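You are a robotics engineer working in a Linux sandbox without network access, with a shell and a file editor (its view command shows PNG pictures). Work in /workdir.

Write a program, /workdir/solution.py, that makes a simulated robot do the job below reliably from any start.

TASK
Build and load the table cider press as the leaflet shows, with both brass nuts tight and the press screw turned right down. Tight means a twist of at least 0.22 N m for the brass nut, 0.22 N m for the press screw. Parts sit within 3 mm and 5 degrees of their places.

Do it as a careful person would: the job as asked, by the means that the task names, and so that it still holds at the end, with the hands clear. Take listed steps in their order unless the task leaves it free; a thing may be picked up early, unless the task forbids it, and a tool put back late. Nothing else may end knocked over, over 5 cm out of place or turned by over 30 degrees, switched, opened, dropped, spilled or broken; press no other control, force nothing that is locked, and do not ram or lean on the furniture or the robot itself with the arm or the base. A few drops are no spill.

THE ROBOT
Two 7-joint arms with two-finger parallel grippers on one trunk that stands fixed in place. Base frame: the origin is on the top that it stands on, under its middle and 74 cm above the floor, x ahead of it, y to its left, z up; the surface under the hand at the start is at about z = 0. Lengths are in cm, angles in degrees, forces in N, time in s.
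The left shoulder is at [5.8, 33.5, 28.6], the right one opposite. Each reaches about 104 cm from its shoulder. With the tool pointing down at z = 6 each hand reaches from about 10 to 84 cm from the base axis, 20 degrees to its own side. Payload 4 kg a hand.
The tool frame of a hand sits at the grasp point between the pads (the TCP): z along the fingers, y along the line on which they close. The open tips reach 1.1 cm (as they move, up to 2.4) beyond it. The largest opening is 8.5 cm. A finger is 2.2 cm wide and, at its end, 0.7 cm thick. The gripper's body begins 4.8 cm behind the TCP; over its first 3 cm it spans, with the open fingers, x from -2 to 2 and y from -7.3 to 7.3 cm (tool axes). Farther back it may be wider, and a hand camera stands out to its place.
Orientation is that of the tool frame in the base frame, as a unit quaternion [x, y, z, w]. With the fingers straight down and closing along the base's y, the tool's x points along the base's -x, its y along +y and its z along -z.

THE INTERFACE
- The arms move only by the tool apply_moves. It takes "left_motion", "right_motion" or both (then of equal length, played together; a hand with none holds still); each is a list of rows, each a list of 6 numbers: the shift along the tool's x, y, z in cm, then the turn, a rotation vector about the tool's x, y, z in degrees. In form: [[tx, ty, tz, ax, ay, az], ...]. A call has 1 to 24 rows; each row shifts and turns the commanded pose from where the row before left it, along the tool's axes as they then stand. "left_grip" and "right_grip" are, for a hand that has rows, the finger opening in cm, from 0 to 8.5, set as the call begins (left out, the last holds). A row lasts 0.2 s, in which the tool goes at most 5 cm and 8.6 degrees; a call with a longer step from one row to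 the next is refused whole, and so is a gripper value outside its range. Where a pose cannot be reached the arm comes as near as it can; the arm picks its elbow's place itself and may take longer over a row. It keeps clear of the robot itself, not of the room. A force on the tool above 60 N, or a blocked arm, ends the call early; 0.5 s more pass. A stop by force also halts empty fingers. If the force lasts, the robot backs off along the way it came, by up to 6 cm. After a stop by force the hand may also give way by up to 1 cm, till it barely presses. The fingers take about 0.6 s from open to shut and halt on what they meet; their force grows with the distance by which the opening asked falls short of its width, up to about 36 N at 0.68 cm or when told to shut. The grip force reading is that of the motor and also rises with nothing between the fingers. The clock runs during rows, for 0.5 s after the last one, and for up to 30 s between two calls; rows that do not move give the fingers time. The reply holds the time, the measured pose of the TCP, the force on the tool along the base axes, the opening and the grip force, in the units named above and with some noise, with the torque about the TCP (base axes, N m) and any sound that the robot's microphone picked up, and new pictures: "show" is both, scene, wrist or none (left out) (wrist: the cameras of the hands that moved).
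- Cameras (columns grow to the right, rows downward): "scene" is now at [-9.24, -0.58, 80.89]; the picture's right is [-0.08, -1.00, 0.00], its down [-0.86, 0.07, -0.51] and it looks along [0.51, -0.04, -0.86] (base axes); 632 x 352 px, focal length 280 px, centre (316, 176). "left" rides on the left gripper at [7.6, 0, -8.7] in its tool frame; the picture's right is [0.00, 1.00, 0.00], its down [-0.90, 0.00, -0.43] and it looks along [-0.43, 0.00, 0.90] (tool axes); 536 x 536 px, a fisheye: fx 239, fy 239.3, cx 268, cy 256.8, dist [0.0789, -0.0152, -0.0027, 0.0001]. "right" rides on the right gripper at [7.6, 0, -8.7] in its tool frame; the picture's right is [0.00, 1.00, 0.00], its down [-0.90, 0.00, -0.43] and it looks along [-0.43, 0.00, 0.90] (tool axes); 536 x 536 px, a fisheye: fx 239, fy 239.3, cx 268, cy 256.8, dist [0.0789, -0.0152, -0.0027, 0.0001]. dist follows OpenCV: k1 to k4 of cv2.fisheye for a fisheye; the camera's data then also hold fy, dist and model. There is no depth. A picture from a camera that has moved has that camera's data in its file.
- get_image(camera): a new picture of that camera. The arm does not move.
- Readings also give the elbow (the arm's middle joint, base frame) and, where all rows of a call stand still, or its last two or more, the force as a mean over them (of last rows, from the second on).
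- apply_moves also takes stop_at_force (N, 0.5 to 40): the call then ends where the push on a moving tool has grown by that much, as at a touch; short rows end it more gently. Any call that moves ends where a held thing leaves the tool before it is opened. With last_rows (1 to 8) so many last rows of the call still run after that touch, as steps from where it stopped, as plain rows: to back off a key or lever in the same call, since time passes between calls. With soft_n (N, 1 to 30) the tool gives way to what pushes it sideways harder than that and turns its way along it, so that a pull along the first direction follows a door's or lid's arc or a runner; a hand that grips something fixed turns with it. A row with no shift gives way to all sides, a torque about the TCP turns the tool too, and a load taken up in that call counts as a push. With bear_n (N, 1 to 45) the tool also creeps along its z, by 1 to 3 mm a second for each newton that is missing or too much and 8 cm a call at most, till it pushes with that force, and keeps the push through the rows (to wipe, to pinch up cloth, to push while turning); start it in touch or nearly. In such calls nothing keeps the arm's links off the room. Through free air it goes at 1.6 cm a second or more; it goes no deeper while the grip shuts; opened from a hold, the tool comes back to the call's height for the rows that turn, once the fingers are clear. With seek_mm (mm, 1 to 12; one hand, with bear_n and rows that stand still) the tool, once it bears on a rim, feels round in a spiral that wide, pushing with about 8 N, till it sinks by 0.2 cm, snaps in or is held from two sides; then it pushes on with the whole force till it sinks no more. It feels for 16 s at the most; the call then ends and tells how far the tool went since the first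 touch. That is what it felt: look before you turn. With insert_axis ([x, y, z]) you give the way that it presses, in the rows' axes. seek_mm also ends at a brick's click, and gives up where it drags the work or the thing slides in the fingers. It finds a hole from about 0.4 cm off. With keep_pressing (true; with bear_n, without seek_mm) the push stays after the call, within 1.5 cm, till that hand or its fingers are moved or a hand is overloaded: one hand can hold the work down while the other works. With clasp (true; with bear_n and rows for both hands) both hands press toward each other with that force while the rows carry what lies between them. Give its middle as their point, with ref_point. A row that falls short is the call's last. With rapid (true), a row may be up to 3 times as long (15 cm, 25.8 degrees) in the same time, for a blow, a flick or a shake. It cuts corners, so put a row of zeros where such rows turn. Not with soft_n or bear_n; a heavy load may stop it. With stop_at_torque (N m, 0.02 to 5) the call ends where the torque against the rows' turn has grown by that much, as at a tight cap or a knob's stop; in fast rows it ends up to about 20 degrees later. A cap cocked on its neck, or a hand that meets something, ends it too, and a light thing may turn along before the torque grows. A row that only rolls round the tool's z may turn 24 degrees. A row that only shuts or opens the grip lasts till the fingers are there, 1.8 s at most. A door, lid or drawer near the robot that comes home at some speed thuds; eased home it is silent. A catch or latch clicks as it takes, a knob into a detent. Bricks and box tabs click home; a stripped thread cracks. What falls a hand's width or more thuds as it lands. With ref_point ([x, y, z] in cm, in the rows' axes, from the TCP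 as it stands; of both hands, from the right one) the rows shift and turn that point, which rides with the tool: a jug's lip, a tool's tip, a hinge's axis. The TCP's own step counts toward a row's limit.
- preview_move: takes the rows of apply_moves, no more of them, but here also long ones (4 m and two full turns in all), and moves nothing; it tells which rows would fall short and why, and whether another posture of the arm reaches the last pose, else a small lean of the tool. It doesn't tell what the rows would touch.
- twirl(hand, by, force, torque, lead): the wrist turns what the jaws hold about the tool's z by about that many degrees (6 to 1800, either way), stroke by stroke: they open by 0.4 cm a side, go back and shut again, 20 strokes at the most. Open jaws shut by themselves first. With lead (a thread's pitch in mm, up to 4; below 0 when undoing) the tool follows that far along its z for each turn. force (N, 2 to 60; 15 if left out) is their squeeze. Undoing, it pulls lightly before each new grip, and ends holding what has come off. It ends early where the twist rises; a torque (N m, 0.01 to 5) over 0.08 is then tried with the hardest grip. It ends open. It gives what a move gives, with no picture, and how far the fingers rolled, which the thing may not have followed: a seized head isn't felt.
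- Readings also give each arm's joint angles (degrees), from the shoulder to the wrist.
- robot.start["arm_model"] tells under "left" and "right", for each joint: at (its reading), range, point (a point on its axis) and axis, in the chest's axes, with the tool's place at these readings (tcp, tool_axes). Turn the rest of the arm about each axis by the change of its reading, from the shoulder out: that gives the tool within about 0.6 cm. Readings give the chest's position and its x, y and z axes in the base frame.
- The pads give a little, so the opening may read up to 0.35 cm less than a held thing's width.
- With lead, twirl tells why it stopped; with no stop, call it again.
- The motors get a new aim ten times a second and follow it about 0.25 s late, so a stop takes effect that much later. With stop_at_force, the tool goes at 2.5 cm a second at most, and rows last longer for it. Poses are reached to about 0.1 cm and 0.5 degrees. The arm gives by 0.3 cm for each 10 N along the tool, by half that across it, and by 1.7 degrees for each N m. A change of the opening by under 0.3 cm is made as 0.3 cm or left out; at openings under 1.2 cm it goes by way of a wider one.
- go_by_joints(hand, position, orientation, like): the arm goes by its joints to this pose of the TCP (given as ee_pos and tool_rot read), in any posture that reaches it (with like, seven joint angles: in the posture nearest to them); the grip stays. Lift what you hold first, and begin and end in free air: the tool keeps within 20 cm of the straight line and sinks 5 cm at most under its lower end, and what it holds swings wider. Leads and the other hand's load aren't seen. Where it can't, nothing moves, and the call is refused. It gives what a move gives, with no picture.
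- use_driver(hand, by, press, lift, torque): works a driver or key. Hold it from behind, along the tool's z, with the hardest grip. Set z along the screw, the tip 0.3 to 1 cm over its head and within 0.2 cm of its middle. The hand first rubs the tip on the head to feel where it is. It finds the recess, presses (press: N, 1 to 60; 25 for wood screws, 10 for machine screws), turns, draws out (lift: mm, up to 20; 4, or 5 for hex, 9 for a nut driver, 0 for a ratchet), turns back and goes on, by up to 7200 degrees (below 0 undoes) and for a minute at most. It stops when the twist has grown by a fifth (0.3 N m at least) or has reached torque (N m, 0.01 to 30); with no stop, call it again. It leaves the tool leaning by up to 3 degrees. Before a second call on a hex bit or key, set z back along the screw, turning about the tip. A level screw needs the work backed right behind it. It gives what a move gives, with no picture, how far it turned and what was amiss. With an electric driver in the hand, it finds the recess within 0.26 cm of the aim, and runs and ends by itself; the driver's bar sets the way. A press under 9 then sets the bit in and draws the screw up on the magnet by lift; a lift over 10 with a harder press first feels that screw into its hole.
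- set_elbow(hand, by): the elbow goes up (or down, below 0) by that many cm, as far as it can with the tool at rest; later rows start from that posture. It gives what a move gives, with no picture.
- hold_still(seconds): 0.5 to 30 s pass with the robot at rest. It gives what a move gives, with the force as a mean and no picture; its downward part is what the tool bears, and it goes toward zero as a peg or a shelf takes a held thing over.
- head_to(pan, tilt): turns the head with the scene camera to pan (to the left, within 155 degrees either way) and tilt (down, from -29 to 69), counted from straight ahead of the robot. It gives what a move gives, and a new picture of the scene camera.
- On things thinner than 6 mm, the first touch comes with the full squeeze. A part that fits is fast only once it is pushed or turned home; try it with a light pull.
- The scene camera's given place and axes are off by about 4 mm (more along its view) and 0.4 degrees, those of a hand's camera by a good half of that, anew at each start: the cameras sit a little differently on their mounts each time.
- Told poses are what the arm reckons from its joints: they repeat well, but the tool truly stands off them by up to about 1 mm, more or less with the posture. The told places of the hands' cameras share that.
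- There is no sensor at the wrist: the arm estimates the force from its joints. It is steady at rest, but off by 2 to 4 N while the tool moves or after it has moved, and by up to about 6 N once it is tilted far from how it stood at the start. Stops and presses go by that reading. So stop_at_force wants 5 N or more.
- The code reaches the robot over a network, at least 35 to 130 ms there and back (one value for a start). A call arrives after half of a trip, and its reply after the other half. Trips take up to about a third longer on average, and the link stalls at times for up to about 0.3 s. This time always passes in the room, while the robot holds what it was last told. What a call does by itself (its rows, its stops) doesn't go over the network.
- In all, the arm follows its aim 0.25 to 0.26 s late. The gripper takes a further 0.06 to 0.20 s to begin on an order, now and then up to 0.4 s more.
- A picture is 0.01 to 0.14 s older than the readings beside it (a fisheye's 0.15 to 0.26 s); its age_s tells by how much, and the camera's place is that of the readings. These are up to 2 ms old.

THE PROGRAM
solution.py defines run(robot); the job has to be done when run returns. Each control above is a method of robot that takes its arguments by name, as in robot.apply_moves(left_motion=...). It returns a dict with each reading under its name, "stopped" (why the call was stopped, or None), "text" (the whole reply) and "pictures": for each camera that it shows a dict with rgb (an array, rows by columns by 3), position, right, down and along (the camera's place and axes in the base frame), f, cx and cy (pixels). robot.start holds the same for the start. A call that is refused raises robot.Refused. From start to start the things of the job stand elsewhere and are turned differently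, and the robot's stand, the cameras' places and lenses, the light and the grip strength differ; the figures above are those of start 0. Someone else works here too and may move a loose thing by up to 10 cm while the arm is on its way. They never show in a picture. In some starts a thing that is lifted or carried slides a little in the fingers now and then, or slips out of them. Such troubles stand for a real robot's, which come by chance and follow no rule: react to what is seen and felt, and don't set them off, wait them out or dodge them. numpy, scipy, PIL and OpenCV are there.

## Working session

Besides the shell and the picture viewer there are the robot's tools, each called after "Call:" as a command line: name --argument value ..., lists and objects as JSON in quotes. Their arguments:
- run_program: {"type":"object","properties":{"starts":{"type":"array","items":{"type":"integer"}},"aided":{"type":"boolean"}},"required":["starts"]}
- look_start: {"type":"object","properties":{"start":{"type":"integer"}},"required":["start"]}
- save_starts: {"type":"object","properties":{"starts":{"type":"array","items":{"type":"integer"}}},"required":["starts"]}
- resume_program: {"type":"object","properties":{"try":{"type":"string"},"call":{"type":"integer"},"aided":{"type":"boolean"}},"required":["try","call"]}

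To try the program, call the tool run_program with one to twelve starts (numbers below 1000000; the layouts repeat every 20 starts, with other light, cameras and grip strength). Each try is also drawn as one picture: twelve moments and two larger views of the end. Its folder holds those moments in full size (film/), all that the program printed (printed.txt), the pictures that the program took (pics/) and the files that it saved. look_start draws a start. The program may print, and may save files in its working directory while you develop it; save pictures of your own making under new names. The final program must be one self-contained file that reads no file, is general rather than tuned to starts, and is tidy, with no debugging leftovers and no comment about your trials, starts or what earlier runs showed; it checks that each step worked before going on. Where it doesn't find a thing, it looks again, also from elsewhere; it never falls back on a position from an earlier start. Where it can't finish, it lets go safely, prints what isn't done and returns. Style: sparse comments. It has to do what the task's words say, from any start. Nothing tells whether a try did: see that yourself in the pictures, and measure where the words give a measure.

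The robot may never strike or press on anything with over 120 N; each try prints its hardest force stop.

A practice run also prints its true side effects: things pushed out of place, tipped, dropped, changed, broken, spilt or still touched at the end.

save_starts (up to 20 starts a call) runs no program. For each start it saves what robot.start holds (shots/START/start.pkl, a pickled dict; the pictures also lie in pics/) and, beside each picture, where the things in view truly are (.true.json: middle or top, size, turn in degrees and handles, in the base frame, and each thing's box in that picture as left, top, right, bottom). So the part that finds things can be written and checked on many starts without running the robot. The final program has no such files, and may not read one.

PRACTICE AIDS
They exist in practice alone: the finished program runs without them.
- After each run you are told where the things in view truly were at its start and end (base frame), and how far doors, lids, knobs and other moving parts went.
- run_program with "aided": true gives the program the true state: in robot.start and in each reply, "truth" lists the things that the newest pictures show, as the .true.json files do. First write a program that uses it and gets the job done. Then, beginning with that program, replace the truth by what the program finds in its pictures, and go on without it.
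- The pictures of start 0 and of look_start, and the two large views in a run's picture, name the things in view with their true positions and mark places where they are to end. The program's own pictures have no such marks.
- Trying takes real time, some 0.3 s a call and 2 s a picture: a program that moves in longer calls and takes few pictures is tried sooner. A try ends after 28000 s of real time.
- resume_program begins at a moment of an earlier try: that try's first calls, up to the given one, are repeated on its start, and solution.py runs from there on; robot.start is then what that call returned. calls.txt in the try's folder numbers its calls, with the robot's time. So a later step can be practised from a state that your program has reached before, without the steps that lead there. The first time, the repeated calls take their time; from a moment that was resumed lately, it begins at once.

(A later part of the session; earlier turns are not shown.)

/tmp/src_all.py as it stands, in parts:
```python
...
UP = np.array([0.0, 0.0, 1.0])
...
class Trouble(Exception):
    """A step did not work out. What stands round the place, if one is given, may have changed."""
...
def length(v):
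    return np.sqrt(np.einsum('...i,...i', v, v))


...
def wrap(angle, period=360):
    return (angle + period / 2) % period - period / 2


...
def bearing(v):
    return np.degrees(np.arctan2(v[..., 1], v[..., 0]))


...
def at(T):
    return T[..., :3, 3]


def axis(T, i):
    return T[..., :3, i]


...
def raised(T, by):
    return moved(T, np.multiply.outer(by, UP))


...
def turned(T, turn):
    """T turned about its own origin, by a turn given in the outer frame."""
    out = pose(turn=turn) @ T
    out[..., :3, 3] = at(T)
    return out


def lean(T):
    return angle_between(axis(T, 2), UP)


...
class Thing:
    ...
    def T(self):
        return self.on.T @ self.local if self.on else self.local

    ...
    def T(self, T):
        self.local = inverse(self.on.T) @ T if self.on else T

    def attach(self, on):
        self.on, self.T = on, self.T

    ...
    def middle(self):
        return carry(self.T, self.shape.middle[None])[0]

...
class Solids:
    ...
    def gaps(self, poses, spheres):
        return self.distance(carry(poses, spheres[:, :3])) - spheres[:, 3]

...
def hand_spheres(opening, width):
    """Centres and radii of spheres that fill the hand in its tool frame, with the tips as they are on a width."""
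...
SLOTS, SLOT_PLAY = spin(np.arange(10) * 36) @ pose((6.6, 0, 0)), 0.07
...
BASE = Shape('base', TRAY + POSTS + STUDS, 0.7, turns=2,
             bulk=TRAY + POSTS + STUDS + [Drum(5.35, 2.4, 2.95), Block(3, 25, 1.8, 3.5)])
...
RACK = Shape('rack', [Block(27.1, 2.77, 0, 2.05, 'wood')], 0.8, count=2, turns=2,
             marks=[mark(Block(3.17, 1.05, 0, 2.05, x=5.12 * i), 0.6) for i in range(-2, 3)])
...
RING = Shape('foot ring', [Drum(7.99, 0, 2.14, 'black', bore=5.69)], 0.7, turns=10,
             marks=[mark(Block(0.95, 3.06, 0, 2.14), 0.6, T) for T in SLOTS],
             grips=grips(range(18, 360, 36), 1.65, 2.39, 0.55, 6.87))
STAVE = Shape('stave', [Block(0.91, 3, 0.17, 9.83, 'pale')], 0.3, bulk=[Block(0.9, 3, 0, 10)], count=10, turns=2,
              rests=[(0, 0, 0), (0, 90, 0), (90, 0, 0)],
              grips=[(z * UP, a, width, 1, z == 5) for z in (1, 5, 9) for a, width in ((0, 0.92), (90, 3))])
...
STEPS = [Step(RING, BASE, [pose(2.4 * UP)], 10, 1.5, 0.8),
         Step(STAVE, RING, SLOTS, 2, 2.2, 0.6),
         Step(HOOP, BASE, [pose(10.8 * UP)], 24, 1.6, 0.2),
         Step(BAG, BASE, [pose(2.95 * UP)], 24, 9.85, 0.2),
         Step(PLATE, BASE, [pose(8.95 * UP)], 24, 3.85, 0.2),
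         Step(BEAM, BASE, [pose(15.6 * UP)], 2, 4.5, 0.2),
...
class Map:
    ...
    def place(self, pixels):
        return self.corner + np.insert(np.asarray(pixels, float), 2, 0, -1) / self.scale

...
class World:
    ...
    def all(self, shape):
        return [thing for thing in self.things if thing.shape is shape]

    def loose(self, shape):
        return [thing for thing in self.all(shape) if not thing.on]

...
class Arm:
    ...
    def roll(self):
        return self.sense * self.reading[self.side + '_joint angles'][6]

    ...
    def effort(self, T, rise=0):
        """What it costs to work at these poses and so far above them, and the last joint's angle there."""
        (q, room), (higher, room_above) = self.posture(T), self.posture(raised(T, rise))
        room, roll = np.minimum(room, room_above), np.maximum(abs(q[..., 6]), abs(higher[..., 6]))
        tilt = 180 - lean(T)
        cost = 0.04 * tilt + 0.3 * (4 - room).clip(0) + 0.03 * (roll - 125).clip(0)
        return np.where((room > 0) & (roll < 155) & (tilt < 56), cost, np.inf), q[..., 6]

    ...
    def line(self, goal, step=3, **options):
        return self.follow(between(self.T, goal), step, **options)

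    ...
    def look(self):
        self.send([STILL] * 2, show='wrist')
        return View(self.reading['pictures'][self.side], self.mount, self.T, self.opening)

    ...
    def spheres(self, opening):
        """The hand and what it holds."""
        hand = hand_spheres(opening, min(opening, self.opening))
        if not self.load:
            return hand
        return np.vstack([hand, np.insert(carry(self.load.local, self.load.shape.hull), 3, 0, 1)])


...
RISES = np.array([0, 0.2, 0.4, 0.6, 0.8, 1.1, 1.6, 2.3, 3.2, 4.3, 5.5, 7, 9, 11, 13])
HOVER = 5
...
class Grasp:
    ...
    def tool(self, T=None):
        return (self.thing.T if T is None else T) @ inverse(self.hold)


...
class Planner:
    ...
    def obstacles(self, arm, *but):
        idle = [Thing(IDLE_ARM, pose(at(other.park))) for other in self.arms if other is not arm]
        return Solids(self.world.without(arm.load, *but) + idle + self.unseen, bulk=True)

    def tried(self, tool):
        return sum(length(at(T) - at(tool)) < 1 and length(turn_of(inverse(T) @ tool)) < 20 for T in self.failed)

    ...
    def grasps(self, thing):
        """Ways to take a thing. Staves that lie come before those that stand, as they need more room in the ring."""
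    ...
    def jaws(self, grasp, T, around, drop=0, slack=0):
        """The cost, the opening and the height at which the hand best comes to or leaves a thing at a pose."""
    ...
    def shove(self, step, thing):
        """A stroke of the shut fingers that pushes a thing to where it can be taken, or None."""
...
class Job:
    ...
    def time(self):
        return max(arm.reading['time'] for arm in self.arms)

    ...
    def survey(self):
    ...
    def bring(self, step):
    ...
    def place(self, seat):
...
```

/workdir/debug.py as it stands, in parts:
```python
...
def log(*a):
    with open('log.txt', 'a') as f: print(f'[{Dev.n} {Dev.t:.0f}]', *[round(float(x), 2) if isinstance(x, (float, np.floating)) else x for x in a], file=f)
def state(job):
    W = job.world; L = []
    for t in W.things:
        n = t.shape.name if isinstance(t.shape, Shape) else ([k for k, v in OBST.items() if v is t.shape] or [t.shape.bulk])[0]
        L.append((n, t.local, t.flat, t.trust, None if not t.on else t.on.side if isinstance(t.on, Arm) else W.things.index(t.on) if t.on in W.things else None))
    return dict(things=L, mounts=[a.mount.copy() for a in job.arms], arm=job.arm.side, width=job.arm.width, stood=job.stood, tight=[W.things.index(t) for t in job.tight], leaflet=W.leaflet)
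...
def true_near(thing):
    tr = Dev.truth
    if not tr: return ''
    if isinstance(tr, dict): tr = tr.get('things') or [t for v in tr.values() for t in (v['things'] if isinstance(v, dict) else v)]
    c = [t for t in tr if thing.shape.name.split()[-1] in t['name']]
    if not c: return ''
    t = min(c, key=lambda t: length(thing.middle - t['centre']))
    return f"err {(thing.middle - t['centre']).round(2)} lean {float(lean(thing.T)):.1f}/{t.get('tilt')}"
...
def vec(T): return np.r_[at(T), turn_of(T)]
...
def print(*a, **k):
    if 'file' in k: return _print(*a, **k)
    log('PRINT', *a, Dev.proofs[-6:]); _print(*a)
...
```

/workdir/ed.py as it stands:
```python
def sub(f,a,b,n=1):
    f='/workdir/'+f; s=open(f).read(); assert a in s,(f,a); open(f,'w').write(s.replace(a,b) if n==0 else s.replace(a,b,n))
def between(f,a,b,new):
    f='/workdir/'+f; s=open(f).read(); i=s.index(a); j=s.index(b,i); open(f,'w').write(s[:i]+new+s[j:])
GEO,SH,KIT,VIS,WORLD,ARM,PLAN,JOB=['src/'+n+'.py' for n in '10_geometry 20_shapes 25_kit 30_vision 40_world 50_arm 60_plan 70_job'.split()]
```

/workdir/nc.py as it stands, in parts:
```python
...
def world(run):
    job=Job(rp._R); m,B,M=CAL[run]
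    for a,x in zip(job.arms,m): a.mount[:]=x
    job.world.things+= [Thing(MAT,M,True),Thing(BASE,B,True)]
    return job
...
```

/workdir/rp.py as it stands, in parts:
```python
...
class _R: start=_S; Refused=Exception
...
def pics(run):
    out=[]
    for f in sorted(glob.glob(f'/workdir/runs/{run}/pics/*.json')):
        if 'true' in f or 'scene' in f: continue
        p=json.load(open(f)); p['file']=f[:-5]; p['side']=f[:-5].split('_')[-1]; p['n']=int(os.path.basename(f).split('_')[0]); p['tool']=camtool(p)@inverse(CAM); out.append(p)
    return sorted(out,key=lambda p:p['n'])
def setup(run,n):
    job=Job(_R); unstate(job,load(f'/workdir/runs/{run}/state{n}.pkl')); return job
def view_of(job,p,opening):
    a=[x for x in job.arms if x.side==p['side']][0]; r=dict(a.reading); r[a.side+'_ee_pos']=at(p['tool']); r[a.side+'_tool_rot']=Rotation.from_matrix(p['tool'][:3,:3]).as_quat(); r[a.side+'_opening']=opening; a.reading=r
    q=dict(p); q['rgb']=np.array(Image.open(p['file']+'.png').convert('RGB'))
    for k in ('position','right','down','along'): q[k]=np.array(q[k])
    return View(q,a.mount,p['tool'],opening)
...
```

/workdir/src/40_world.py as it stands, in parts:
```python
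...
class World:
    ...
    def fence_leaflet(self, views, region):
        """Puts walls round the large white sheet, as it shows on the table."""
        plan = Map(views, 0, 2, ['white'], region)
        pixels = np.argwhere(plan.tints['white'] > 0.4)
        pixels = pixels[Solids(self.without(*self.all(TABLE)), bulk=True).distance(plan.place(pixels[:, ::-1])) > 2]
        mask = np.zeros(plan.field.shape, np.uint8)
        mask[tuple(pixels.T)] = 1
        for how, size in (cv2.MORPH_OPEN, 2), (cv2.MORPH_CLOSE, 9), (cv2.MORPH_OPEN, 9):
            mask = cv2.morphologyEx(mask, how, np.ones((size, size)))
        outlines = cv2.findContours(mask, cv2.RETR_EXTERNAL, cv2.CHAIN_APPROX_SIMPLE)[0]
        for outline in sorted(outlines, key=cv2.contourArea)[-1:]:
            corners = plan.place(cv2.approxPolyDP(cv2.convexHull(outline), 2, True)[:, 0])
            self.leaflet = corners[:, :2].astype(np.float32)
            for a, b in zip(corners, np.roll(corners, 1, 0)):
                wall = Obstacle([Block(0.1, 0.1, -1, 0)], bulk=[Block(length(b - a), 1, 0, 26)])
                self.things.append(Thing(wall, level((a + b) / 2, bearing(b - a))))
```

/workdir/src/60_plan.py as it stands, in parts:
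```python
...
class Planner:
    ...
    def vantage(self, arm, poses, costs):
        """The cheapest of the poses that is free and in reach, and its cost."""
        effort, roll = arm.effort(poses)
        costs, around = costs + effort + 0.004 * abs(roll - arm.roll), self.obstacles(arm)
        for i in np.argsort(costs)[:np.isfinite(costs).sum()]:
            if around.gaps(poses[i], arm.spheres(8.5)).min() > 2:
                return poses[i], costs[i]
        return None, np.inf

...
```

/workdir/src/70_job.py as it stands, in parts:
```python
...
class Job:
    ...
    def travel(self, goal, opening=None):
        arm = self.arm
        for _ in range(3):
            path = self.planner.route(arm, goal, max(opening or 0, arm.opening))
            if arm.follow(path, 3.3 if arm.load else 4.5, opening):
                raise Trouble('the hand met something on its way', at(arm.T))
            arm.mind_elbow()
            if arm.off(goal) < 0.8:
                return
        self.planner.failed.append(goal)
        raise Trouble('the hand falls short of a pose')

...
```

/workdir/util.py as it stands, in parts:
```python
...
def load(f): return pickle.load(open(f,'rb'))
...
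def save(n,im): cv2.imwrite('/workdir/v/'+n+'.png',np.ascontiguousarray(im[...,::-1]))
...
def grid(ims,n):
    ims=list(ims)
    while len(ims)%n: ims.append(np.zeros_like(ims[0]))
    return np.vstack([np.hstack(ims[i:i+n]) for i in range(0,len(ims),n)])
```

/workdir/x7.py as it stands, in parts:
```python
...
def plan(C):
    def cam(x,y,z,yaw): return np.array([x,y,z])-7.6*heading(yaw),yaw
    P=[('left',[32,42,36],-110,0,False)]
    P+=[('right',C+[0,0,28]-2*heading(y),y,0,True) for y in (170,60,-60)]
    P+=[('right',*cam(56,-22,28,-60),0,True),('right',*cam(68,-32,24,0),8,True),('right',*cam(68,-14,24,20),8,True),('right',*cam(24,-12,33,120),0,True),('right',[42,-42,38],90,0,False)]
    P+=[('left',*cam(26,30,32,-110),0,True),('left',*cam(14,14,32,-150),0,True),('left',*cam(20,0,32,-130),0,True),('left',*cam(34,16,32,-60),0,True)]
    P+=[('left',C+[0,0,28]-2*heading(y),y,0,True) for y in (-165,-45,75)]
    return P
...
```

```bash
cd /workdir; sed -n 80,120p debug.py; cat build.sh; sed -n 135,165p src/70_job.py; grep -n "def hand_spheres" -B8 -A28 src/20_shapes.py
```

```text
    job = Dev.job = Job(Spy(robot)); t0 = time.time()
    if RESUME:
        unstate(job, pickle.load(open(RESUME, 'rb'))); job.survey = lambda: None; Dev.n = int(RESUME.split('state')[-1][:-4])
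    try:
        if 'experiment' in globals(): return experiment(job)
        job.build()
    except (Trouble, robot.Refused) as trouble:
        print('Stopping:', trouble)
    except Exception:
        print(traceback.format_exc()); return
    job.finish(); checkpoint(job); log('END real', time.time() - t0, 'pics', Dev.pics)
    try: report(job, robot)
    except Exception: log(traceback.format_exc())
def report(job, robot):
    if not robot.start.get('truth'): return
    seen = {}
    def add(tr):
        if isinstance(tr, dict): tr = tr.get('things') or [t for v in tr.values() for t in (v['things'] if isinstance(v, dict) else v)]
        for t in tr: seen[(t['name'], *t['centre'])] = t
    add(robot.get_image(camera='scene')['truth'])
    B = job.world.all(BASE)[0].T
    for v in range(2):
        job.look_over((at(B) * FLAT + 13 * heading(bearing(axis(B, 0)) + 180 * v))[None], 40); add(Dev.truth)
    job.use(None)
    pickle.dump(list(seen.values()), open('final.pkl', 'wb'))
wrap_method(Job, 'free', lambda j, step: (checkpoint(j), log('FREE', step.shape.name)))
#!/bin/sh
# ./build.sh            final program
# ./build.sh dev [state.pkl] [extra.py]
cd /workdir && cat src/*.py > solution.py
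if [ "$1" = dev ]; then echo "RESUME = '$2'" >> solution.py; cat debug.py $3 >> solution.py; fi
python3 -m py_compile solution.py
        views = [view for arm in self.arms for view in self.calibrate(arm, base)]
        world.find_mat(views + early, WORKSPACE)
        places = np.vstack([mesh((-38, -21, 21, 38), (-9, 9), [0]), mesh((-10, 10), [21], [0])])
        views += self.look_over(carry(world.all(MAT)[0].T, places), 38)
        world.find_mat(views, WORKSPACE)
        world.fence_leaflet(views, WORKSPACE)
        for shape in RING, HOOP, BAG, PLATE, BEAM, RACK, STAVE, HOLDER, NUT, WASHER, SCREW:
            world.find(shape, views, WORKSPACE)
        self.planner.unseen = []

    def calibrate(self, arm, base):
        """Views of the base from three sides tell how the hand's camera sits on its mount."""
        self.use(arm)
        rolls = np.array([120, 0, -120]) * (1 if arm.roll > 0 else -1)
        views = [self.look_from(arm.upright(at(base.T) * FLAT + 30 * UP, roll) @ pose((-2, 0, 0))) for roll in rolls]
        search(base, views, [], [1.2, 1.2, 0, 0, 0, 4], tries=300)
        fit(base, views, [], [1, 1, 0, 0, 0, 3], reaches=(5, 5, 4, 3, 2, 1.5, 1), calibrate=True)
        base.trust = proof(base, views, []) or 0
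        if base.trust < SURE:
            raise Trouble('the press base is not where it seemed to be')
        return views

    def seek(self, shape):
        """Looks for missing parts over all of the mat and round it, from other places each time."""
        shift = np.random.default_rng(round(self.time)).uniform(-6, 6, 3) * FLAT
        places = mesh(range(-45, 46, 18), (-18, 0, 18), [0]) + shift
        self.world.review(self.look_over(carry(self.world.all(MAT)[0].T, places), 30), WORKSPACE)
        if not self.world.loose(shape):
            self.world.misses = []
            raise Trouble(f'a {shape.name} is not to be found')

189-    """Corners of the convex pieces of the gripper that its own camera sees, in the tool frame."""
190-    y, z = opening / 2, finger_tip(opening)
191-    pieces = ([(1.15, y, z), (1.15, y + 0.75, z), (1.15, y, z - 3.9), (0.9, y + 1.4, z - 1.7), (0.9, y + 2, z - 3.9)],
192-              [(2, y + 0.2, z - 3.9), (2, y + 1.6, z - 3.6), (1.4, y + 3.3, z - 4.5), (2, 9, -4.5), (2, 0.5, -7)],
193-              [(4, 0, -6.5), (2, 0, -6), (2, 9, -6), (4, 9, -9), (4, 0, -9)])
194-    return [np.vstack([np.multiply(piece, [x, side, 1]) for x in (-1, 1)]) for piece in pieces for side in (-1, 1)]
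195-
196-
197:def hand_spheres(opening, width):
198-    """Centres and radii of spheres that fill the hand in its tool frame, with the tips as they are on a width."""
199-    y, z = opening / 2, finger_tip(width)
200-    half = [(x, y + 0.37, z - back, 0.37) for x in (-0.78, 0, 0.78) for back in (0.37, 1, 1.6)]
201-    half += [(x, y + out, z - back, r) for x in (-0.5, 0.5) for out, back, r in ((0.65, 2.5, 0.7), (1.7, 5.3, 2))]
202-    half += [(0, y + 1.2, z - 3.7, 1.25), (0, y / 2 + 2.6, -4.6, 2.2), (0, 4.1 + 0.28 * y, -6.7, 2.5),
203-             (0, 1.8, -6.7, 2.5), (5.5, 2, -15.2, 3.7)]
204-    middle = [(0, 0, z - 5.4, 1.6), (5, 0, -9.5, 2.9), (8.3, 0, -10, 3.2), (0, 0, -11, 4.8)]
205-    middle += [(0, 0, -back, 5.2) for back in (16, 21, 26, 31)]
206-    return np.vstack([half, np.multiply(half, [1, -1, 1, 1]), middle])
```

```bash
cd /workdir; export OMP_NUM_THREADS=1; cat > rs.py <<'E'
# replays the survey of a tidy run from its pictures and saves the state
from rp import *
import rp,sys,pickle
def resurvey(run):
    job=Job(rp._R); P=pics(run); early=[p for p in P if p['n']==0]; Q=[p for p in P if p['n']>0]
    def look_from(goal,opening=None):
        p=Q.pop(0); job.arm=[a for a in job.arms if a.side==p['side']][0]; return view_of(job,p,8.5)
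    job.look_from=look_from; job.use=lambda arm:setattr(job,'arm',arm or job.arm)
    job.look_over=lambda places,h:[look_from(None) for _ in places]
    st=dict(rp._R.start); pp={}
    for f in glob.glob(f'/workdir/runs/{run}/pics/000_*.json'):
        if 'true' in f: continue
        p=json.load(open(f)); p['rgb']=np.array(Image.open(f[:-5]+'.png').convert('RGB'))
        for k in ('position','right','down','along'): p[k]=np.array(p[k])
        pp[f[:-5].split('_')[-1]]=p
    st['pictures']=pp
    class R: start=st; Refused=Exception
    job.robot=R
    for a in job.arms: a.reading=st
    job.survey(); return job
if __name__=='__main__':
    for run in sys.argv[1:]:
        job=resurvey(run); pickle.dump(state(job),open(f'/workdir/runs/{run}/state37.pkl','wb'))
        print(run,[a.mount.round(2) for a in job.arms],job.world.leaflet.round(1).tolist())
        for t in job.world.things:
            if isinstance(t.shape,Shape): print('  ',t.shape.name,t.middle.round(1),round(t.trust,2))
E
(python3 rs.py 024_start118 > /tmp/rs118.txt 2>&1 &) ; cat > solution.py <<'E'
def run(robot):
    print(robot.start['text'])
    print(robot.get_image(camera='scene')['text'][:100])
    robot.get_image(camera='left'); robot.get_image(camera='right')
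    robot.head_to(pan=-40, tilt=45)
E
```

```text
(no output)
```

Call:
resume_program --try "024_start118" --call 321

```text
start 118: the program ran to its end; ended at 636 s after 4 calls; force stops 2, the hardest at 69 N; side effects: press leaflet is still touched; picture: runs/025_start118/film.png
truly, at the start (base frame, cm): slotted foot ring middle [60.8, -24.0, 2.3], turned 135.0 degrees; press stave middle [14.1, 26.1, 1.7], turned -33.0 degrees; press stave middle [36.8, 34.8, 6.2], turned 13.0 degrees; press stave middle [33.6, 25.8, 6.2], turned 141.0 degrees; press stave middle [29.1, 24.2, 6.2], turned 26.0 degrees; press stave middle [18.8, 21.1, 6.2], turned -144.0 degrees; press stave middle [34.4, 21.4, 6.2], turned -38.0 degrees; press stave middle [50.3, 21.9, 6.2], turned -65.0 degrees; press stave middle [20.5, 13.4, 6.2], turned -135.0 degrees; press stave middle [20.9, 17.3, 6.2], turned 89.0 degrees; press stave middle [12.7, 16.1, 6.2], turned 27.0 degrees; top hoop middle [86.3, -26.9, 2.2], turned 14.0 degrees; apple pulp bag middle [75.2, -10.2, 5.2], turned -41.0 degrees; pressing plate middle [73.1, -42.5, 3.2], turned -132.0 degrees; cross beam middle [58.3, 7.4, 2.2], turned 135.0 degrees; washer middle [28.6, 37.1, 2.2], turned 135.0 degrees
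truly, at the end (base frame, cm): slotted foot ring middle [46.3, -4.6, 4.7], turned 172.0 degrees; press stave middle [14.1, 26.1, 1.7], turned -34.0 degrees; press stave middle [52.9, -5.6, 8.6], turned -8.0 degrees; press stave middle [45.3, 1.9, 8.6], turned 100.0 degrees; press stave middle [52.2, -1.6, 8.6], turned 28.0 degrees; press stave middle [49.2, 1.3, 8.6], turned -116.0 degrees; press stave middle [51.0, -9.2, 8.6], turned -44.0 degrees; press stave middle [47.4, -11.1, 8.6], turned -80.0 degrees; press stave middle [40.5, -7.7, 8.6], turned -153.0 degrees; press stave middle [41.6, 0.0, 8.6], turned -44.0 degrees; press stave middle [39.8, -3.7, 8.6], turned -8.0 degrees; top hoop middle [86.4, -26.9, 2.2], turned 14.0 degrees; apple pulp bag middle [75.2, -10.2, 5.2], turned -41.0 degrees; pressing plate middle [73.7, -41.9, 3.2], turned -132.0 degrees; cross beam middle [58.3, 7.5, 2.2], turned 135.0 degrees; washer middle [28.6, 37.1, 2.2], turned 135.0 degrees
time: 634.0
left_ee_pos: [30.08, 53.1, 37.52]
left_tool_rot: [0.941, 0.338, 0.001, 0.001]
left_ft_force: [0.9, -1.1, -0.8]
left_ft_torque: [0.05, 0.05, -0.01]
left_opening: 2.72
left_finger_force: 0.0
left_joint angles: [41.4, -7.3, 74.3, 95.7, 6.9, 86.2, -7.1]
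left_elbow: [3.1, 36.9, 70.4]
right_ee_pos: [35.07, -47.12, 24.2]
right_tool_rot: [0.964, -0.263, 0.017, -0.028]
right_ft_force: [-1.2, 2.0, 9.8]
right_ft_torque: [0.38, -0.27, -0.11]
right_opening: 6.96
right_finger_force: 4.8
right_joint angles: [-15.1, 5.5, 15.9, 113.9, -5.9, 59.9, 3.3]
right_elbow: [9.89, -34.61, 70.41]
right joints allow a turn about the tool's z of: [180.0, -170.0]
chest position: [-0.01, 0.01, 28.59]
chest axes: [[1.0, 0.0001, 0.0001], [-0.0001, 1.0, -0.0001], [-0.0001, 0.0001, 1.0]]
head pan, tilt: [-1.1, 57.4]
stops so far: 2, the hardest at 69 N
stopped in row 3 (right hand): the force on the tool passed its limit at 65 N (the readings are from after the stop); the commanded pose is now the measured one
taken
```

```bash
cd /workdir; cp old/solution024.py solution.py; cat /tmp/rs118.txt; ls runs/025_start118/pics; python3 - <<'E'
from dev import *
from PIL import Image
fs=sorted(glob.glob('runs/025_start118/pics/*.png'))
ims=[np.array(Image.open(f).convert('RGB')) for f in fs]
ims=[cv2.copyMakeBorder(i,0,536-i.shape[0],0,632-i.shape[1],cv2.BORDER_CONSTANT) for i in ims]
save('a',grid(ims[-4:],2)); print(fs)
E
```

```text
024_start118 [array([-0.12, -0.19, -0.04,  0.08, -0.01,  0.  ]), array([-0.15,  0.14, -0.76, -0.11, -0.07, -0.03])] [[64.0, -60.0], [64.0, -52.5], [42.5, -23.0], [38.5, -23.0], [19.5, -33.5], [8.0, -53.5], [8.0, -60.0]]
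   base [46.4 -4.6 11.2] 0.77
   mat [49.9 -1.1  0.6] 1
   foot ring [ 60.8 -24.1   2.3] 0.83
   top hoop [ 86.2 -26.9   2.2] 0.89
   pulp bag [ 75.1 -10.3   5.1] 0.77
   pressing plate [ 73.1 -42.6   3.1] 0.65
   beam [58.3  7.4  2.2] 0.94
   rack [26.9 19.7  2.2] 0.87
   rack [20.5 13.4  2.2] 0.74
   stave [12.8 16.1  6.2] 0.69
   stave [29.2 24.1  6.2] 0.81
   stave [50.2 21.8  6.2] 0.76
   stave [33.6 25.7  6.2] 0.72
   stave [34.5 21.3  6.2] 0.77
   stave [21.  17.2  6.2] 0.64
   stave [36.8 34.7  6.2] 0.73
   stave [18.9 21.   6.2] 0.6
   stave [20.6 13.4  6.2] 0.6
   stave [14.2 26.1  1.7] 0.71
   screw holder [42.8 19.4  3.2] 0.86
   brass nut [29.1 30.6  2.1] 0.75
   brass nut [45.1 25.9  2.1] 0.7
   washer [24.5 32.8  2.2] 0.57
   washer [28.7 37.   2.2] 0.65
   press screw [37.  15.1  3.9] 0.57
365_scene.json
365_scene.png
366_left.json
366_left.png
367_right.json
367_right.png
368_scene.json
368_scene.png
['runs/025_start118/pics/365_scene.png', 'runs/025_start118/pics/366_left.png', 'runs/025_start118/pics/367_right.png', 'runs/025_start118/pics/368_scene.png']
```

View /workdir/v/a.png

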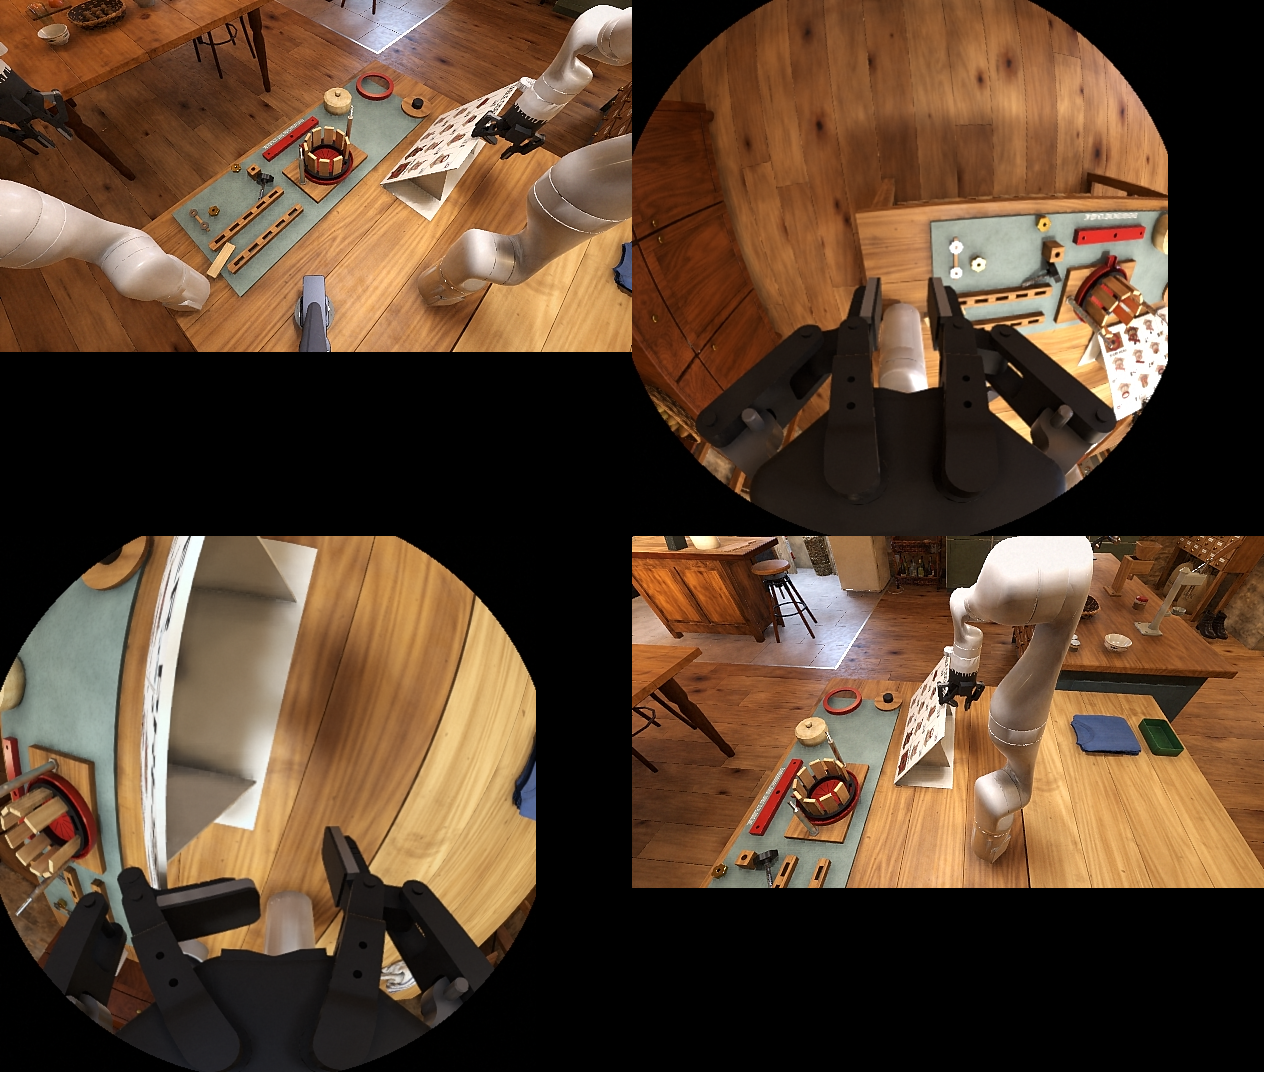

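```bash
cd /workdir; sed -n 1,186p src/20_shapes.py
```

```text
# ---------------------------------------------------------------- shapes

class Block:
    """An upright solid. It shows edges where it has a colour."""

    def __init__(self, long, wide, low, high, colour=None, x=0):
        self.half = np.array([long, wide, high - low]) / 2
        self.middle = np.array([x, 0, (low + high) / 2])
        self.low, self.high, self.colour = low, high, colour
        self.radius, self.bore, self.lobes = 1e3, 0, 0

    def outline(self, gap):
        sides = []
        for i, out in enumerate(heading(np.arange(4) * 90)):
            n = max(2, round(2 * self.half[1 - i % 2] / gap))
            along = np.outer(np.linspace(-1, 1, n + 2)[1:-1], np.cross(UP, out))
            sides.append(((out + along) * self.half, np.tile(out, (n, 1))))
        return [np.vstack(part) for part in zip(*sides)]

    def edges(self, gap):
        """Rows of a point, the edge's direction and the normals of the two faces that meet there."""
        rim, out = self.outline(gap)
        rows = [stack(rim + way * self.half[2], np.cross(UP, out), out, way) for way in (UP, -UP)]
        return np.vstack(rows + self.uprights(gap)) + stack(self.middle, 0, 0, 0)

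    def uprights(self, gap):
        return [stack([x * self.half[0], y * self.half[1], 0] + self.rungs(gap), UP, [x, 0, 0], [0, y, 0])
                for x in (-1, 1) for y in (-1, 1)]

    def rungs(self, gap):
        return np.outer(np.linspace(-1, 1, int(2 * self.half[2] / gap) + 2)[1:-1], UP * self.half[2])

    def patches(self, gap):
        """Rows of a point on a face and the face's normal."""
        rim, out = self.outline(2 * gap)
        inset = 0.45 * (self.half[:2].min() - self.bore)
        rows = [stack(rim - inset * out + way * self.half[2], way) for way in (UP, -UP)]
        rows += [stack(rim + rung, out) for rung in self.rungs(min(2.5, 1.9 * self.half[2]))]
        return np.vstack(rows) + stack(self.middle, 0)


class Drum(Block):
    def __init__(self, radius, low, high, colour=None, bore=0, lobes=0, x=0):
        super().__init__(2 * radius, 2 * radius, low, high, colour, x)
        self.radius, self.bore, self.lobes = radius, bore, lobes

    def outline(self, gap):
        n = 6 * max(2, round(self.radius / gap))
        angle = (np.arange(n) + 0.5) * 360 / n
        rim = [heading(a) * (self.radius - self.lobes * np.sin(np.radians(3 * a)) ** 2)[:, None]
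               for a in (angle, angle + 0.1)]
        return rim[0], unit(np.cross(rim[1] - rim[0], UP))

    def uprights(self, gap):
        return [mark(Drum(self.bore, 0, self.half[2]), gap)] if self.bore else []


def stack(*columns):
    return np.stack(np.broadcast_arrays(*[np.zeros(3) + c for c in columns]), -2)


def mark(hole, gap, T=np.eye(4)):
    """The edge of a hole in a top face."""
    (rim, out), up = hole.outline(gap), axis(T, 2)
    return stack(carry(T, rim + [hole.middle[0], 0, hole.high]), np.cross(UP, out) @ T[:3, :3].T, up, up)


def table_of(solids):
    return np.array([[*s.middle, *s.half, s.radius, s.bore, s.lobes] for s in solids])


def skin(solids):
    return np.vstack([s.outline(0.8)[0] + s.middle + z * UP for s in solids
                      for z in np.linspace(-s.half[2], s.half[2], int(2 * s.half[2]) + 2)])


class Obstacle:
    """Solids as they are seen and, where that differs, the bulk that they take up."""

    def __init__(self, solids, bulk=None):
        self.seen, self.bulk = table_of(solids), table_of(bulk or solids)


class Shape(Obstacle):
    """A kind of thing that can be found in pictures. It looks alike in so many turns about z (0: in all).
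    A grip is a point, the bearing on which the jaws close, the width, how far the tips reach past it and a cost."""

    def __init__(self, name, solids, gap, bulk=None, count=1, turns=0, marks=(), rests=((0, 0, 0),), grips=()):
        super().__init__(solids, bulk)
        self.name, self.gap, self.count, self.turns, self.grips = name, gap, count, turns, grips
        self.rests = pose(turn=rests)
        shown = [s for s in solids if s.colour]
        self.edges = np.vstack([s.edges(gap) for s in shown] + list(marks))
        patches = [s.patches(gap) for s in shown]
        self.patches = np.vstack(patches)
        self.colours = np.repeat([s.colour for s in shown], [len(p) for p in patches])
        self.flanks = np.array([[*(s.middle + rung), s.radius - s.lobes / 2, side] for s in shown if s.radius < 1e3
                                for rung in s.rungs(gap) for side in (-1, 1)]).reshape(-1, 5)
        self.hull = skin(bulk or solids)
        self.middle = (self.hull.min(0) + self.hull.max(0)) / 2
        self.size = length(self.hull - self.middle).max()

    def seen_from(self, eye):
        """Edge points, their directions and whether they face an eye given in the shape's own frame."""
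        point, direction, one, other = np.moveaxis(self.edges, 1, 0)
        ray = unit(eye[..., None, :] - point)
        facing = np.maximum((ray * one).sum(-1), (ray * other).sum(-1)) > 0.05
        middle, radius, side = self.flanks[:, :3], self.flanks[:, 3], self.flanks[:, 4]
        ray = eye[..., None, :] - middle
        away = length(ray[..., :2])
        touch = np.degrees(np.arccos(np.minimum(radius / (away + 1e-9), 1)))
        flank = middle + radius[:, None] * heading(bearing(ray) + side * touch)
        points = np.concatenate([np.broadcast_to(point, facing.shape + (3,)), flank], -2)
        directions = np.vstack([direction, np.tile(UP, (len(middle), 1))])
        return points, directions, np.concatenate([facing, away > radius + 0.25 * abs(ray[..., 2])], -1)


class Thing:
    """A shape at a pose. It moves along with what it is on: another thing or a hand."""

    def __init__(self, shape, T, flat=False, trust=1, on=None):
        self.shape, self.local, self.flat, self.trust, self.on = shape, T, flat, trust, on

    @property
    def T(self):
        return self.on.T @ self.local if self.on else self.local

    @T.setter
    def T(self, T):
        self.local = inverse(self.on.T) @ T if self.on else T

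    def attach(self, on):
        self.on, self.T = on, self.T

    @property
    def middle(self):
        return carry(self.T, self.shape.middle[None])[0]

    @property
    def hull(self):
        return carry(self.T, self.shape.hull)


class Solids:
    """The solids of several things, for distances and lines of sight."""

    def __init__(self, things, bulk=False):
        tables = [thing.shape.bulk if bulk else thing.shape.seen for thing in things]
        table = np.vstack(tables)
        inward = np.repeat(inverse(np.array([thing.T for thing in things])), [len(t) for t in tables], 0)
        self.inward, self.half = moved(inward, -table[:, :3]), table[:, None, 3:6]
        self.radius, self.bore, self.lobes = table[:, 6:].T[..., None]

    def distance(self, points, beyond=12):
        flat = points.reshape(-1, 3)
        middle = (flat.min(0) + flat.max(0)) / 2
        outside = (abs(carry(self.inward, middle[None])) - self.half).clip(0)
        near = length(outside)[:, 0] < length(flat - middle).max() + beyond
        q = carry(self.inward[near], flat)
        d = abs(q) - self.half[near]
        out = length(q[..., :2])
        drum = self.radius[near, 0] < 1e3
        d[drum, :, 0] = np.maximum(out - self.radius[near], np.where(self.bore[near], self.bore[near] - out, -9))[drum]
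        d[drum, :, 1] = -9
        return (length(d.clip(0)) + d.max(-1).clip(max=0)).min(0, initial=beyond).reshape(points.shape[:-1])

    def gaps(self, poses, spheres):
        return self.distance(carry(poses, spheres[:, :3])) - spheres[:, 3]

    def hides(self, points, eye):
        start = carry(self.inward, points)
        way = carry(self.inward, eye[None]) - start + 1e-9
        ends = [(sign * (self.half - 0.02) - start) / way for sign in (-1, 1)]
        a, b, c = [(u[..., :2] * v[..., :2]).sum(-1) for u, v in ((way, way), (start, way), (start, start))]
        outer, inner = [np.sqrt((b * b - a * (c - r * r)).clip(0)) / a
                        for r in (self.radius - self.lobes - 0.02, self.bore + 0.02)]
        enter = np.maximum(np.minimum(*ends).max(-1), -b / a - outer).clip(0)
        leave = np.minimum(np.maximum(*ends).min(-1), -b / a + outer).clip(max=1)
        hollow = (np.minimum(leave, -b / a + inner) - np.maximum(enter, -b / a - inner)).clip(0)
        return (leave - enter - hollow > 0.002).any(0)


def finger_tip(opening):
    return np.sqrt(5.714 ** 2 - (opening / 2 - 0.492) ** 2) - 3.234
```

```bash
cd /workdir; export OMP_NUM_THREADS=1; python3 - <<'E'
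from ed import *
sub(WORLD,'''        """Puts walls round the large white sheet, as it shows on the table."""''','''        """Puts walls round and across the large white sheet, as it shows on the table."""''')
sub(WORLD,'''            for a, b in zip(corners, np.roll(corners, 1, 0)):
''','''            rows, columns = np.nonzero(cv2.fillConvexPoly(0 * mask, cv2.convexHull(outline), 1))
            bars = [plan.place(np.column_stack([columns, rows])[rows == row][[0, -1]]) for row in np.unique(rows)[4::8]]
            for a, b in [*zip(corners, np.roll(corners, 1, 0)), *bars]:
''')
sub(JOB,'''                raise Trouble('the hand met something on its way', at(arm.T))
''','''                place = at(arm.T)
                self.planner.failed.append(goal)
                arm.line(path[max(length(at(path) - place).argmin() - 5, 0)], 1.5)
                raise Trouble('the hand met something on its way', place)
''')
sub(PLAN,'''            if around.gaps(poses[i], arm.spheres(8.5)).min() > 2:
''','''            if around.gaps(poses[i], arm.spheres(8.5)).min() > 2 and not self.tried(poses[i]):
''')
E
cat > st118.py <<'E'
from rs import *
job=resurvey('024_start118'); W=job.world; B=W.all(BASE)[0]
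print([ (t.shape.bulk[0,3:5]*2).round(0).tolist() for t in W.things if not isinstance(t.shape,Shape)])
R=W.all(RING)[0]; R.T=B.T@STEPS[0].places[0]; R.T=turned(R.T,UP*wrap(172-bearing(axis(R.T,0)))); R.attach(B); R.trust=1
S=[s for s in W.all(STAVE) if s.middle[2]>4]
tru=[(52.9,-5.6),(45.3,1.9),(52.2,-1.6),(49.2,1.3),(51,-9.2),(47.4,-11.1),(40.5,-7.7),(41.6,0),(39.8,-3.7)]
for s,p in zip(S,tru):
    k=length(at(R.T@SLOTS)[:,:2]-p).argmin(); s.T=R.T@SLOTS[k]; s.attach(R); s.trust=1; s.flat=True
job.arm=job.arms[1]
pickle.dump(state(job),open('/workdir/runs/024_start118/state236.pkl','wb'))
E
python3 st118.py; cat > x26.py <<'E'

def experiment(job):
    step = STEPS[1]
    try:
        job.bring(step)
    except Trouble as t:
        print('T', t)
    job.robot.get_image(camera='scene')
_seize = Job.seize
def seize(self, grasp):
    log('seize goal', vec(grasp.tool()), 'opening', self.arm.opening, 'thing', grasp.thing.middle, true_near(grasp.thing))
    try: return _seize(self, grasp)
    except Trouble:
        log('at', vec(self.arm.T), self.arm.reading['text']); self.arm.look(); self.robot.get_image(camera='scene'); raise
Job.seize = seize
E
./build.sh dev /workdir/runs/024_start118/state236.pkl x26.py
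```

```text
[[400.0, 400.0], [10.0, 10.0], [11.0, 11.0], [11.0, 11.0], [56.0, 1.0], [8.0, 1.0], [37.0, 1.0], [4.0, 1.0], [22.0, 1.0], [23.0, 1.0], [6.0, 1.0], [56.0, 1.0], [56.0, 1.0], [52.0, 1.0], [48.0, 1.0], [42.0, 1.0], [36.0, 1.0], [32.0, 1.0], [22.0, 1.0], [12.0, 1.0], [10.0, 1.0]]
```

Call:
resume_program --try "024_start118" --call 236 --aided true

```text
start 118: the program ran to its end; ended at 532 s after 39 calls; force stops 0; side effects: none; picture: runs/026_start118/film.png
truly, at the start (base frame, cm): slotted foot ring middle [60.8, -24.0, 2.3], turned 135.0 degrees; press stave middle [14.1, 26.1, 1.7], turned -33.0 degrees; press stave middle [36.8, 34.8, 6.2], turned 13.0 degrees; press stave middle [33.6, 25.8, 6.2], turned 141.0 degrees; press stave middle [29.1, 24.2, 6.2], turned 26.0 degrees; press stave middle [18.8, 21.1, 6.2], turned -144.0 degrees; press stave middle [34.4, 21.4, 6.2], turned -38.0 degrees; press stave middle [50.3, 21.9, 6.2], turned -65.0 degrees; press stave middle [20.5, 13.4, 6.2], turned -135.0 degrees; press stave middle [20.9, 17.3, 6.2], turned 89.0 degrees; press stave middle [12.7, 16.1, 6.2], turned 27.0 degrees; top hoop middle [86.3, -26.9, 2.2], turned 14.0 degrees; apple pulp bag middle [75.2, -10.2, 5.2], turned -41.0 degrees; pressing plate middle [73.1, -42.5, 3.2], turned -132.0 degrees; cross beam middle [58.3, 7.4, 2.2], turned 135.0 degrees; washer middle [28.6, 37.1, 2.2], turned 135.0 degrees
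truly, at the end (base frame, cm): slotted foot ring middle [46.3, -4.6, 4.7], turned 172.0 degrees; press stave middle [14.1, 26.1, 1.7], turned -34.0 degrees; press stave middle [52.8, -5.6, 8.6], turned -8.0 degrees; press stave middle [45.2, 1.9, 8.6], turned 100.0 degrees; press stave middle [52.2, -1.6, 8.6], turned 28.0 degrees; press stave middle [49.2, 1.3, 8.6], turned -117.0 degrees; press stave middle [51.0, -9.2, 8.6], turned -44.0 degrees; press stave middle [47.4, -11.2, 8.6], turned -80.0 degrees; press stave middle [40.4, -7.7, 8.6], turned -153.0 degrees; press stave middle [41.6, 0.0, 8.6], turned -44.0 degrees; press stave middle [39.8, -3.7, 8.6], turned -8.0 degrees; top hoop middle [86.3, -26.9, 2.2], turned 14.0 degrees; apple pulp bag middle [75.2, -10.2, 5.2], turned -41.0 degrees; pressing plate middle [73.1, -42.5, 3.2], turned -132.0 degrees; cross beam middle [58.3, 7.4, 2.2], turned 135.0 degrees; washer middle [28.6, 37.1, 2.2], turned 135.0 degrees
T no way to take the stave where it was
Traceback (most recent call last):
  File "solution.py", line 2017, in run
    if 'experiment' in globals(): return experiment(job)
                                         ~~~~~~~~~~^^^^^
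  File "solution.py", line 2046, in experiment
    job.robot.get_image(camera='scene')
    ~~~~~~~~~~~~~~~~~~~^^^^^^^^^^^^^^^^
  File "solution.py", line 1979, in f
    log('   call', name, {a: b for a, b in k.items() if 'motion' not in a and a not in ('hand', 'insert_axis')}, np.array(out[side + '_ee_pos']), 'F', out[side + '_ft_force'], 'T', out[side + '_ft_torque'], 'o', out[side + '_opening'], 'j7', out[side + '_joint angles'][6], (out['stopped'] or '')[:(70 if name == 'apply_moves' else 300)], [e[:200] for e in extra])
                                                                                                                          ~~~^^^^^^^^^^^^^^^^^^
KeyError: 'right_ee_pos'
```

```bash
cd /workdir; export OMP_NUM_THREADS=1; cut -c1-200 runs/026_start118/log.txt | head; cat > t118.py <<'E'
from rp import *
job=setup('024_start118',236); W=job.world; P=job.planner; step=STEPS[1]
s=W.loose(STAVE)[0]; print(s.middle,s.trust,bearing(axis(s.T,2)),[(r.middle,bearing(axis(r.T,0))) for r in W.all(RACK)])
for g in P.grasps(s):
    T=g.tool()
    for arm in job.arms:
        e=arm.effort(T,HOVER)[0]
        if np.isfinite(e):
            around=P.obstacles(arm,s); line=raised(T,RISES); out=[]
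            for gap in (0,.45,.9):
                h=hand_spheres(g.width+gap,g.width); G=around.gaps(line,h).min(0); k=(G-.1*h[:,3]).argmin(); out.append((gap,round(float(G[k]),2),h[k].round(1).tolist()))
            if out[0][1]>-.3: print(arm.side,at(T).round(1),round(180-float(lean(T))),round(float(bearing(axis(T,0)))),g.width,round(float(e),1),P.jaws(g,s.T,around)[0],out)
t=time.time(); print(P.shove(step,s),time.time()-t)
E
python3 t118.py
```

```text
[236 0] BRING stave
[236 0]  plan
[236 0] FREE stave
[274 524] REVIEW (array([48, -2]), 58) missing [] top hoop [ 86.2 -26.9   2.2] 0.89 ; pulp bag [ 75.1 -10.3   5.2] 0.77 ; pressing plate [ 73.1 -42.5   3.2] 0.65 ; beam [58.4  7.4  2.2] 0.94 ; stave [
[274 524] PRINT T no way to take the stave where it was [('screw', 0.15), ('screw', 0.04), ('screw', 0.03), ('screw', 0.13), ('screw', 0.13), ('screw', 0.53)]
[275 524] PRINT Traceback (most recent call last):
  File "solution.py", line 2017, in run
    if 'experiment' in globals(): return experiment(job)
                                         ~~~~~~~~~~^^^^^
  File "solution.py", line 2046, in experiment
[14.22 26.07  1.65] 0.7078207043136681 153.51406039659642 [(array([26.89, 19.74,  2.23]), np.float64(135.01295381830764)), (array([20.53, 13.37,  2.23]), np.float64(135.0176669151803))]
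right [14.5 25.9  3.9] 12 -26 3 0.5 inf [(0, 0.2, [0.8, 1.9, 2.0, 0.4]), (0.45, 0.19, [0.5, -2.4, -0.1, 0.7]), (0.9, 0.06, [0.5, -2.6, -0.1, 0.7])]
right [14.7 25.8  4. ] 24 -26 3 1.0 inf [(0, 0.26, [0.5, -2.2, -0.1, 0.7]), (0.45, 0.11, [0.5, -2.4, -0.1, 0.7]), (0.9, -0.01, [0.5, -2.6, -0.1, 0.7])]
right [15.  25.7  3.9] 36 -26 3 1.4 inf [(0, 0.11, [0.5, -2.2, -0.1, 0.7]), (0.45, -0.05, [0.5, -2.4, -0.1, 0.7]), (0.9, -0.17, [0.5, -2.6, -0.1, 0.7])]
left [15.  25.7  3.9] 36 -26 3 1.4 inf [(0, 0.11, [0.5, -2.2, -0.1, 0.7]), (0.45, -0.05, [0.5, -2.4, -0.1, 0.7]), (0.9, -0.17, [0.5, -2.6, -0.1, 0.7])]
right [15.  25.7  3.9] 36 154 3 1.4 inf [(0, 0.11, [-0.5, 2.2, -0.1, 0.7]), (0.45, -0.05, [-0.5, 2.4, -0.1, 0.7]), (0.9, -0.17, [-0.5, 2.6, -0.1, 0.7])]
right [15.1 25.6  3.8] 45 154 3 2.0 inf [(0, -0.02, [-0.5, 2.2, -0.1, 0.7]), (0.45, -0.2, [-0.5, 2.4, -0.1, 0.7]), (0.9, -0.34, [-0.5, 2.6, -0.1, 0.7])]
right [15.2 25.6  3.7] 52 154 3 2.5 inf [(0, -0.14, [-0.5, 3.2, -2.9, 2.0]), (0.45, -0.3, [-0.5, 2.4, -0.1, 0.7]), (0.9, -0.49, [-0.5, 2.6, -0.1, 0.7])]
None 0.7020325660705566
```

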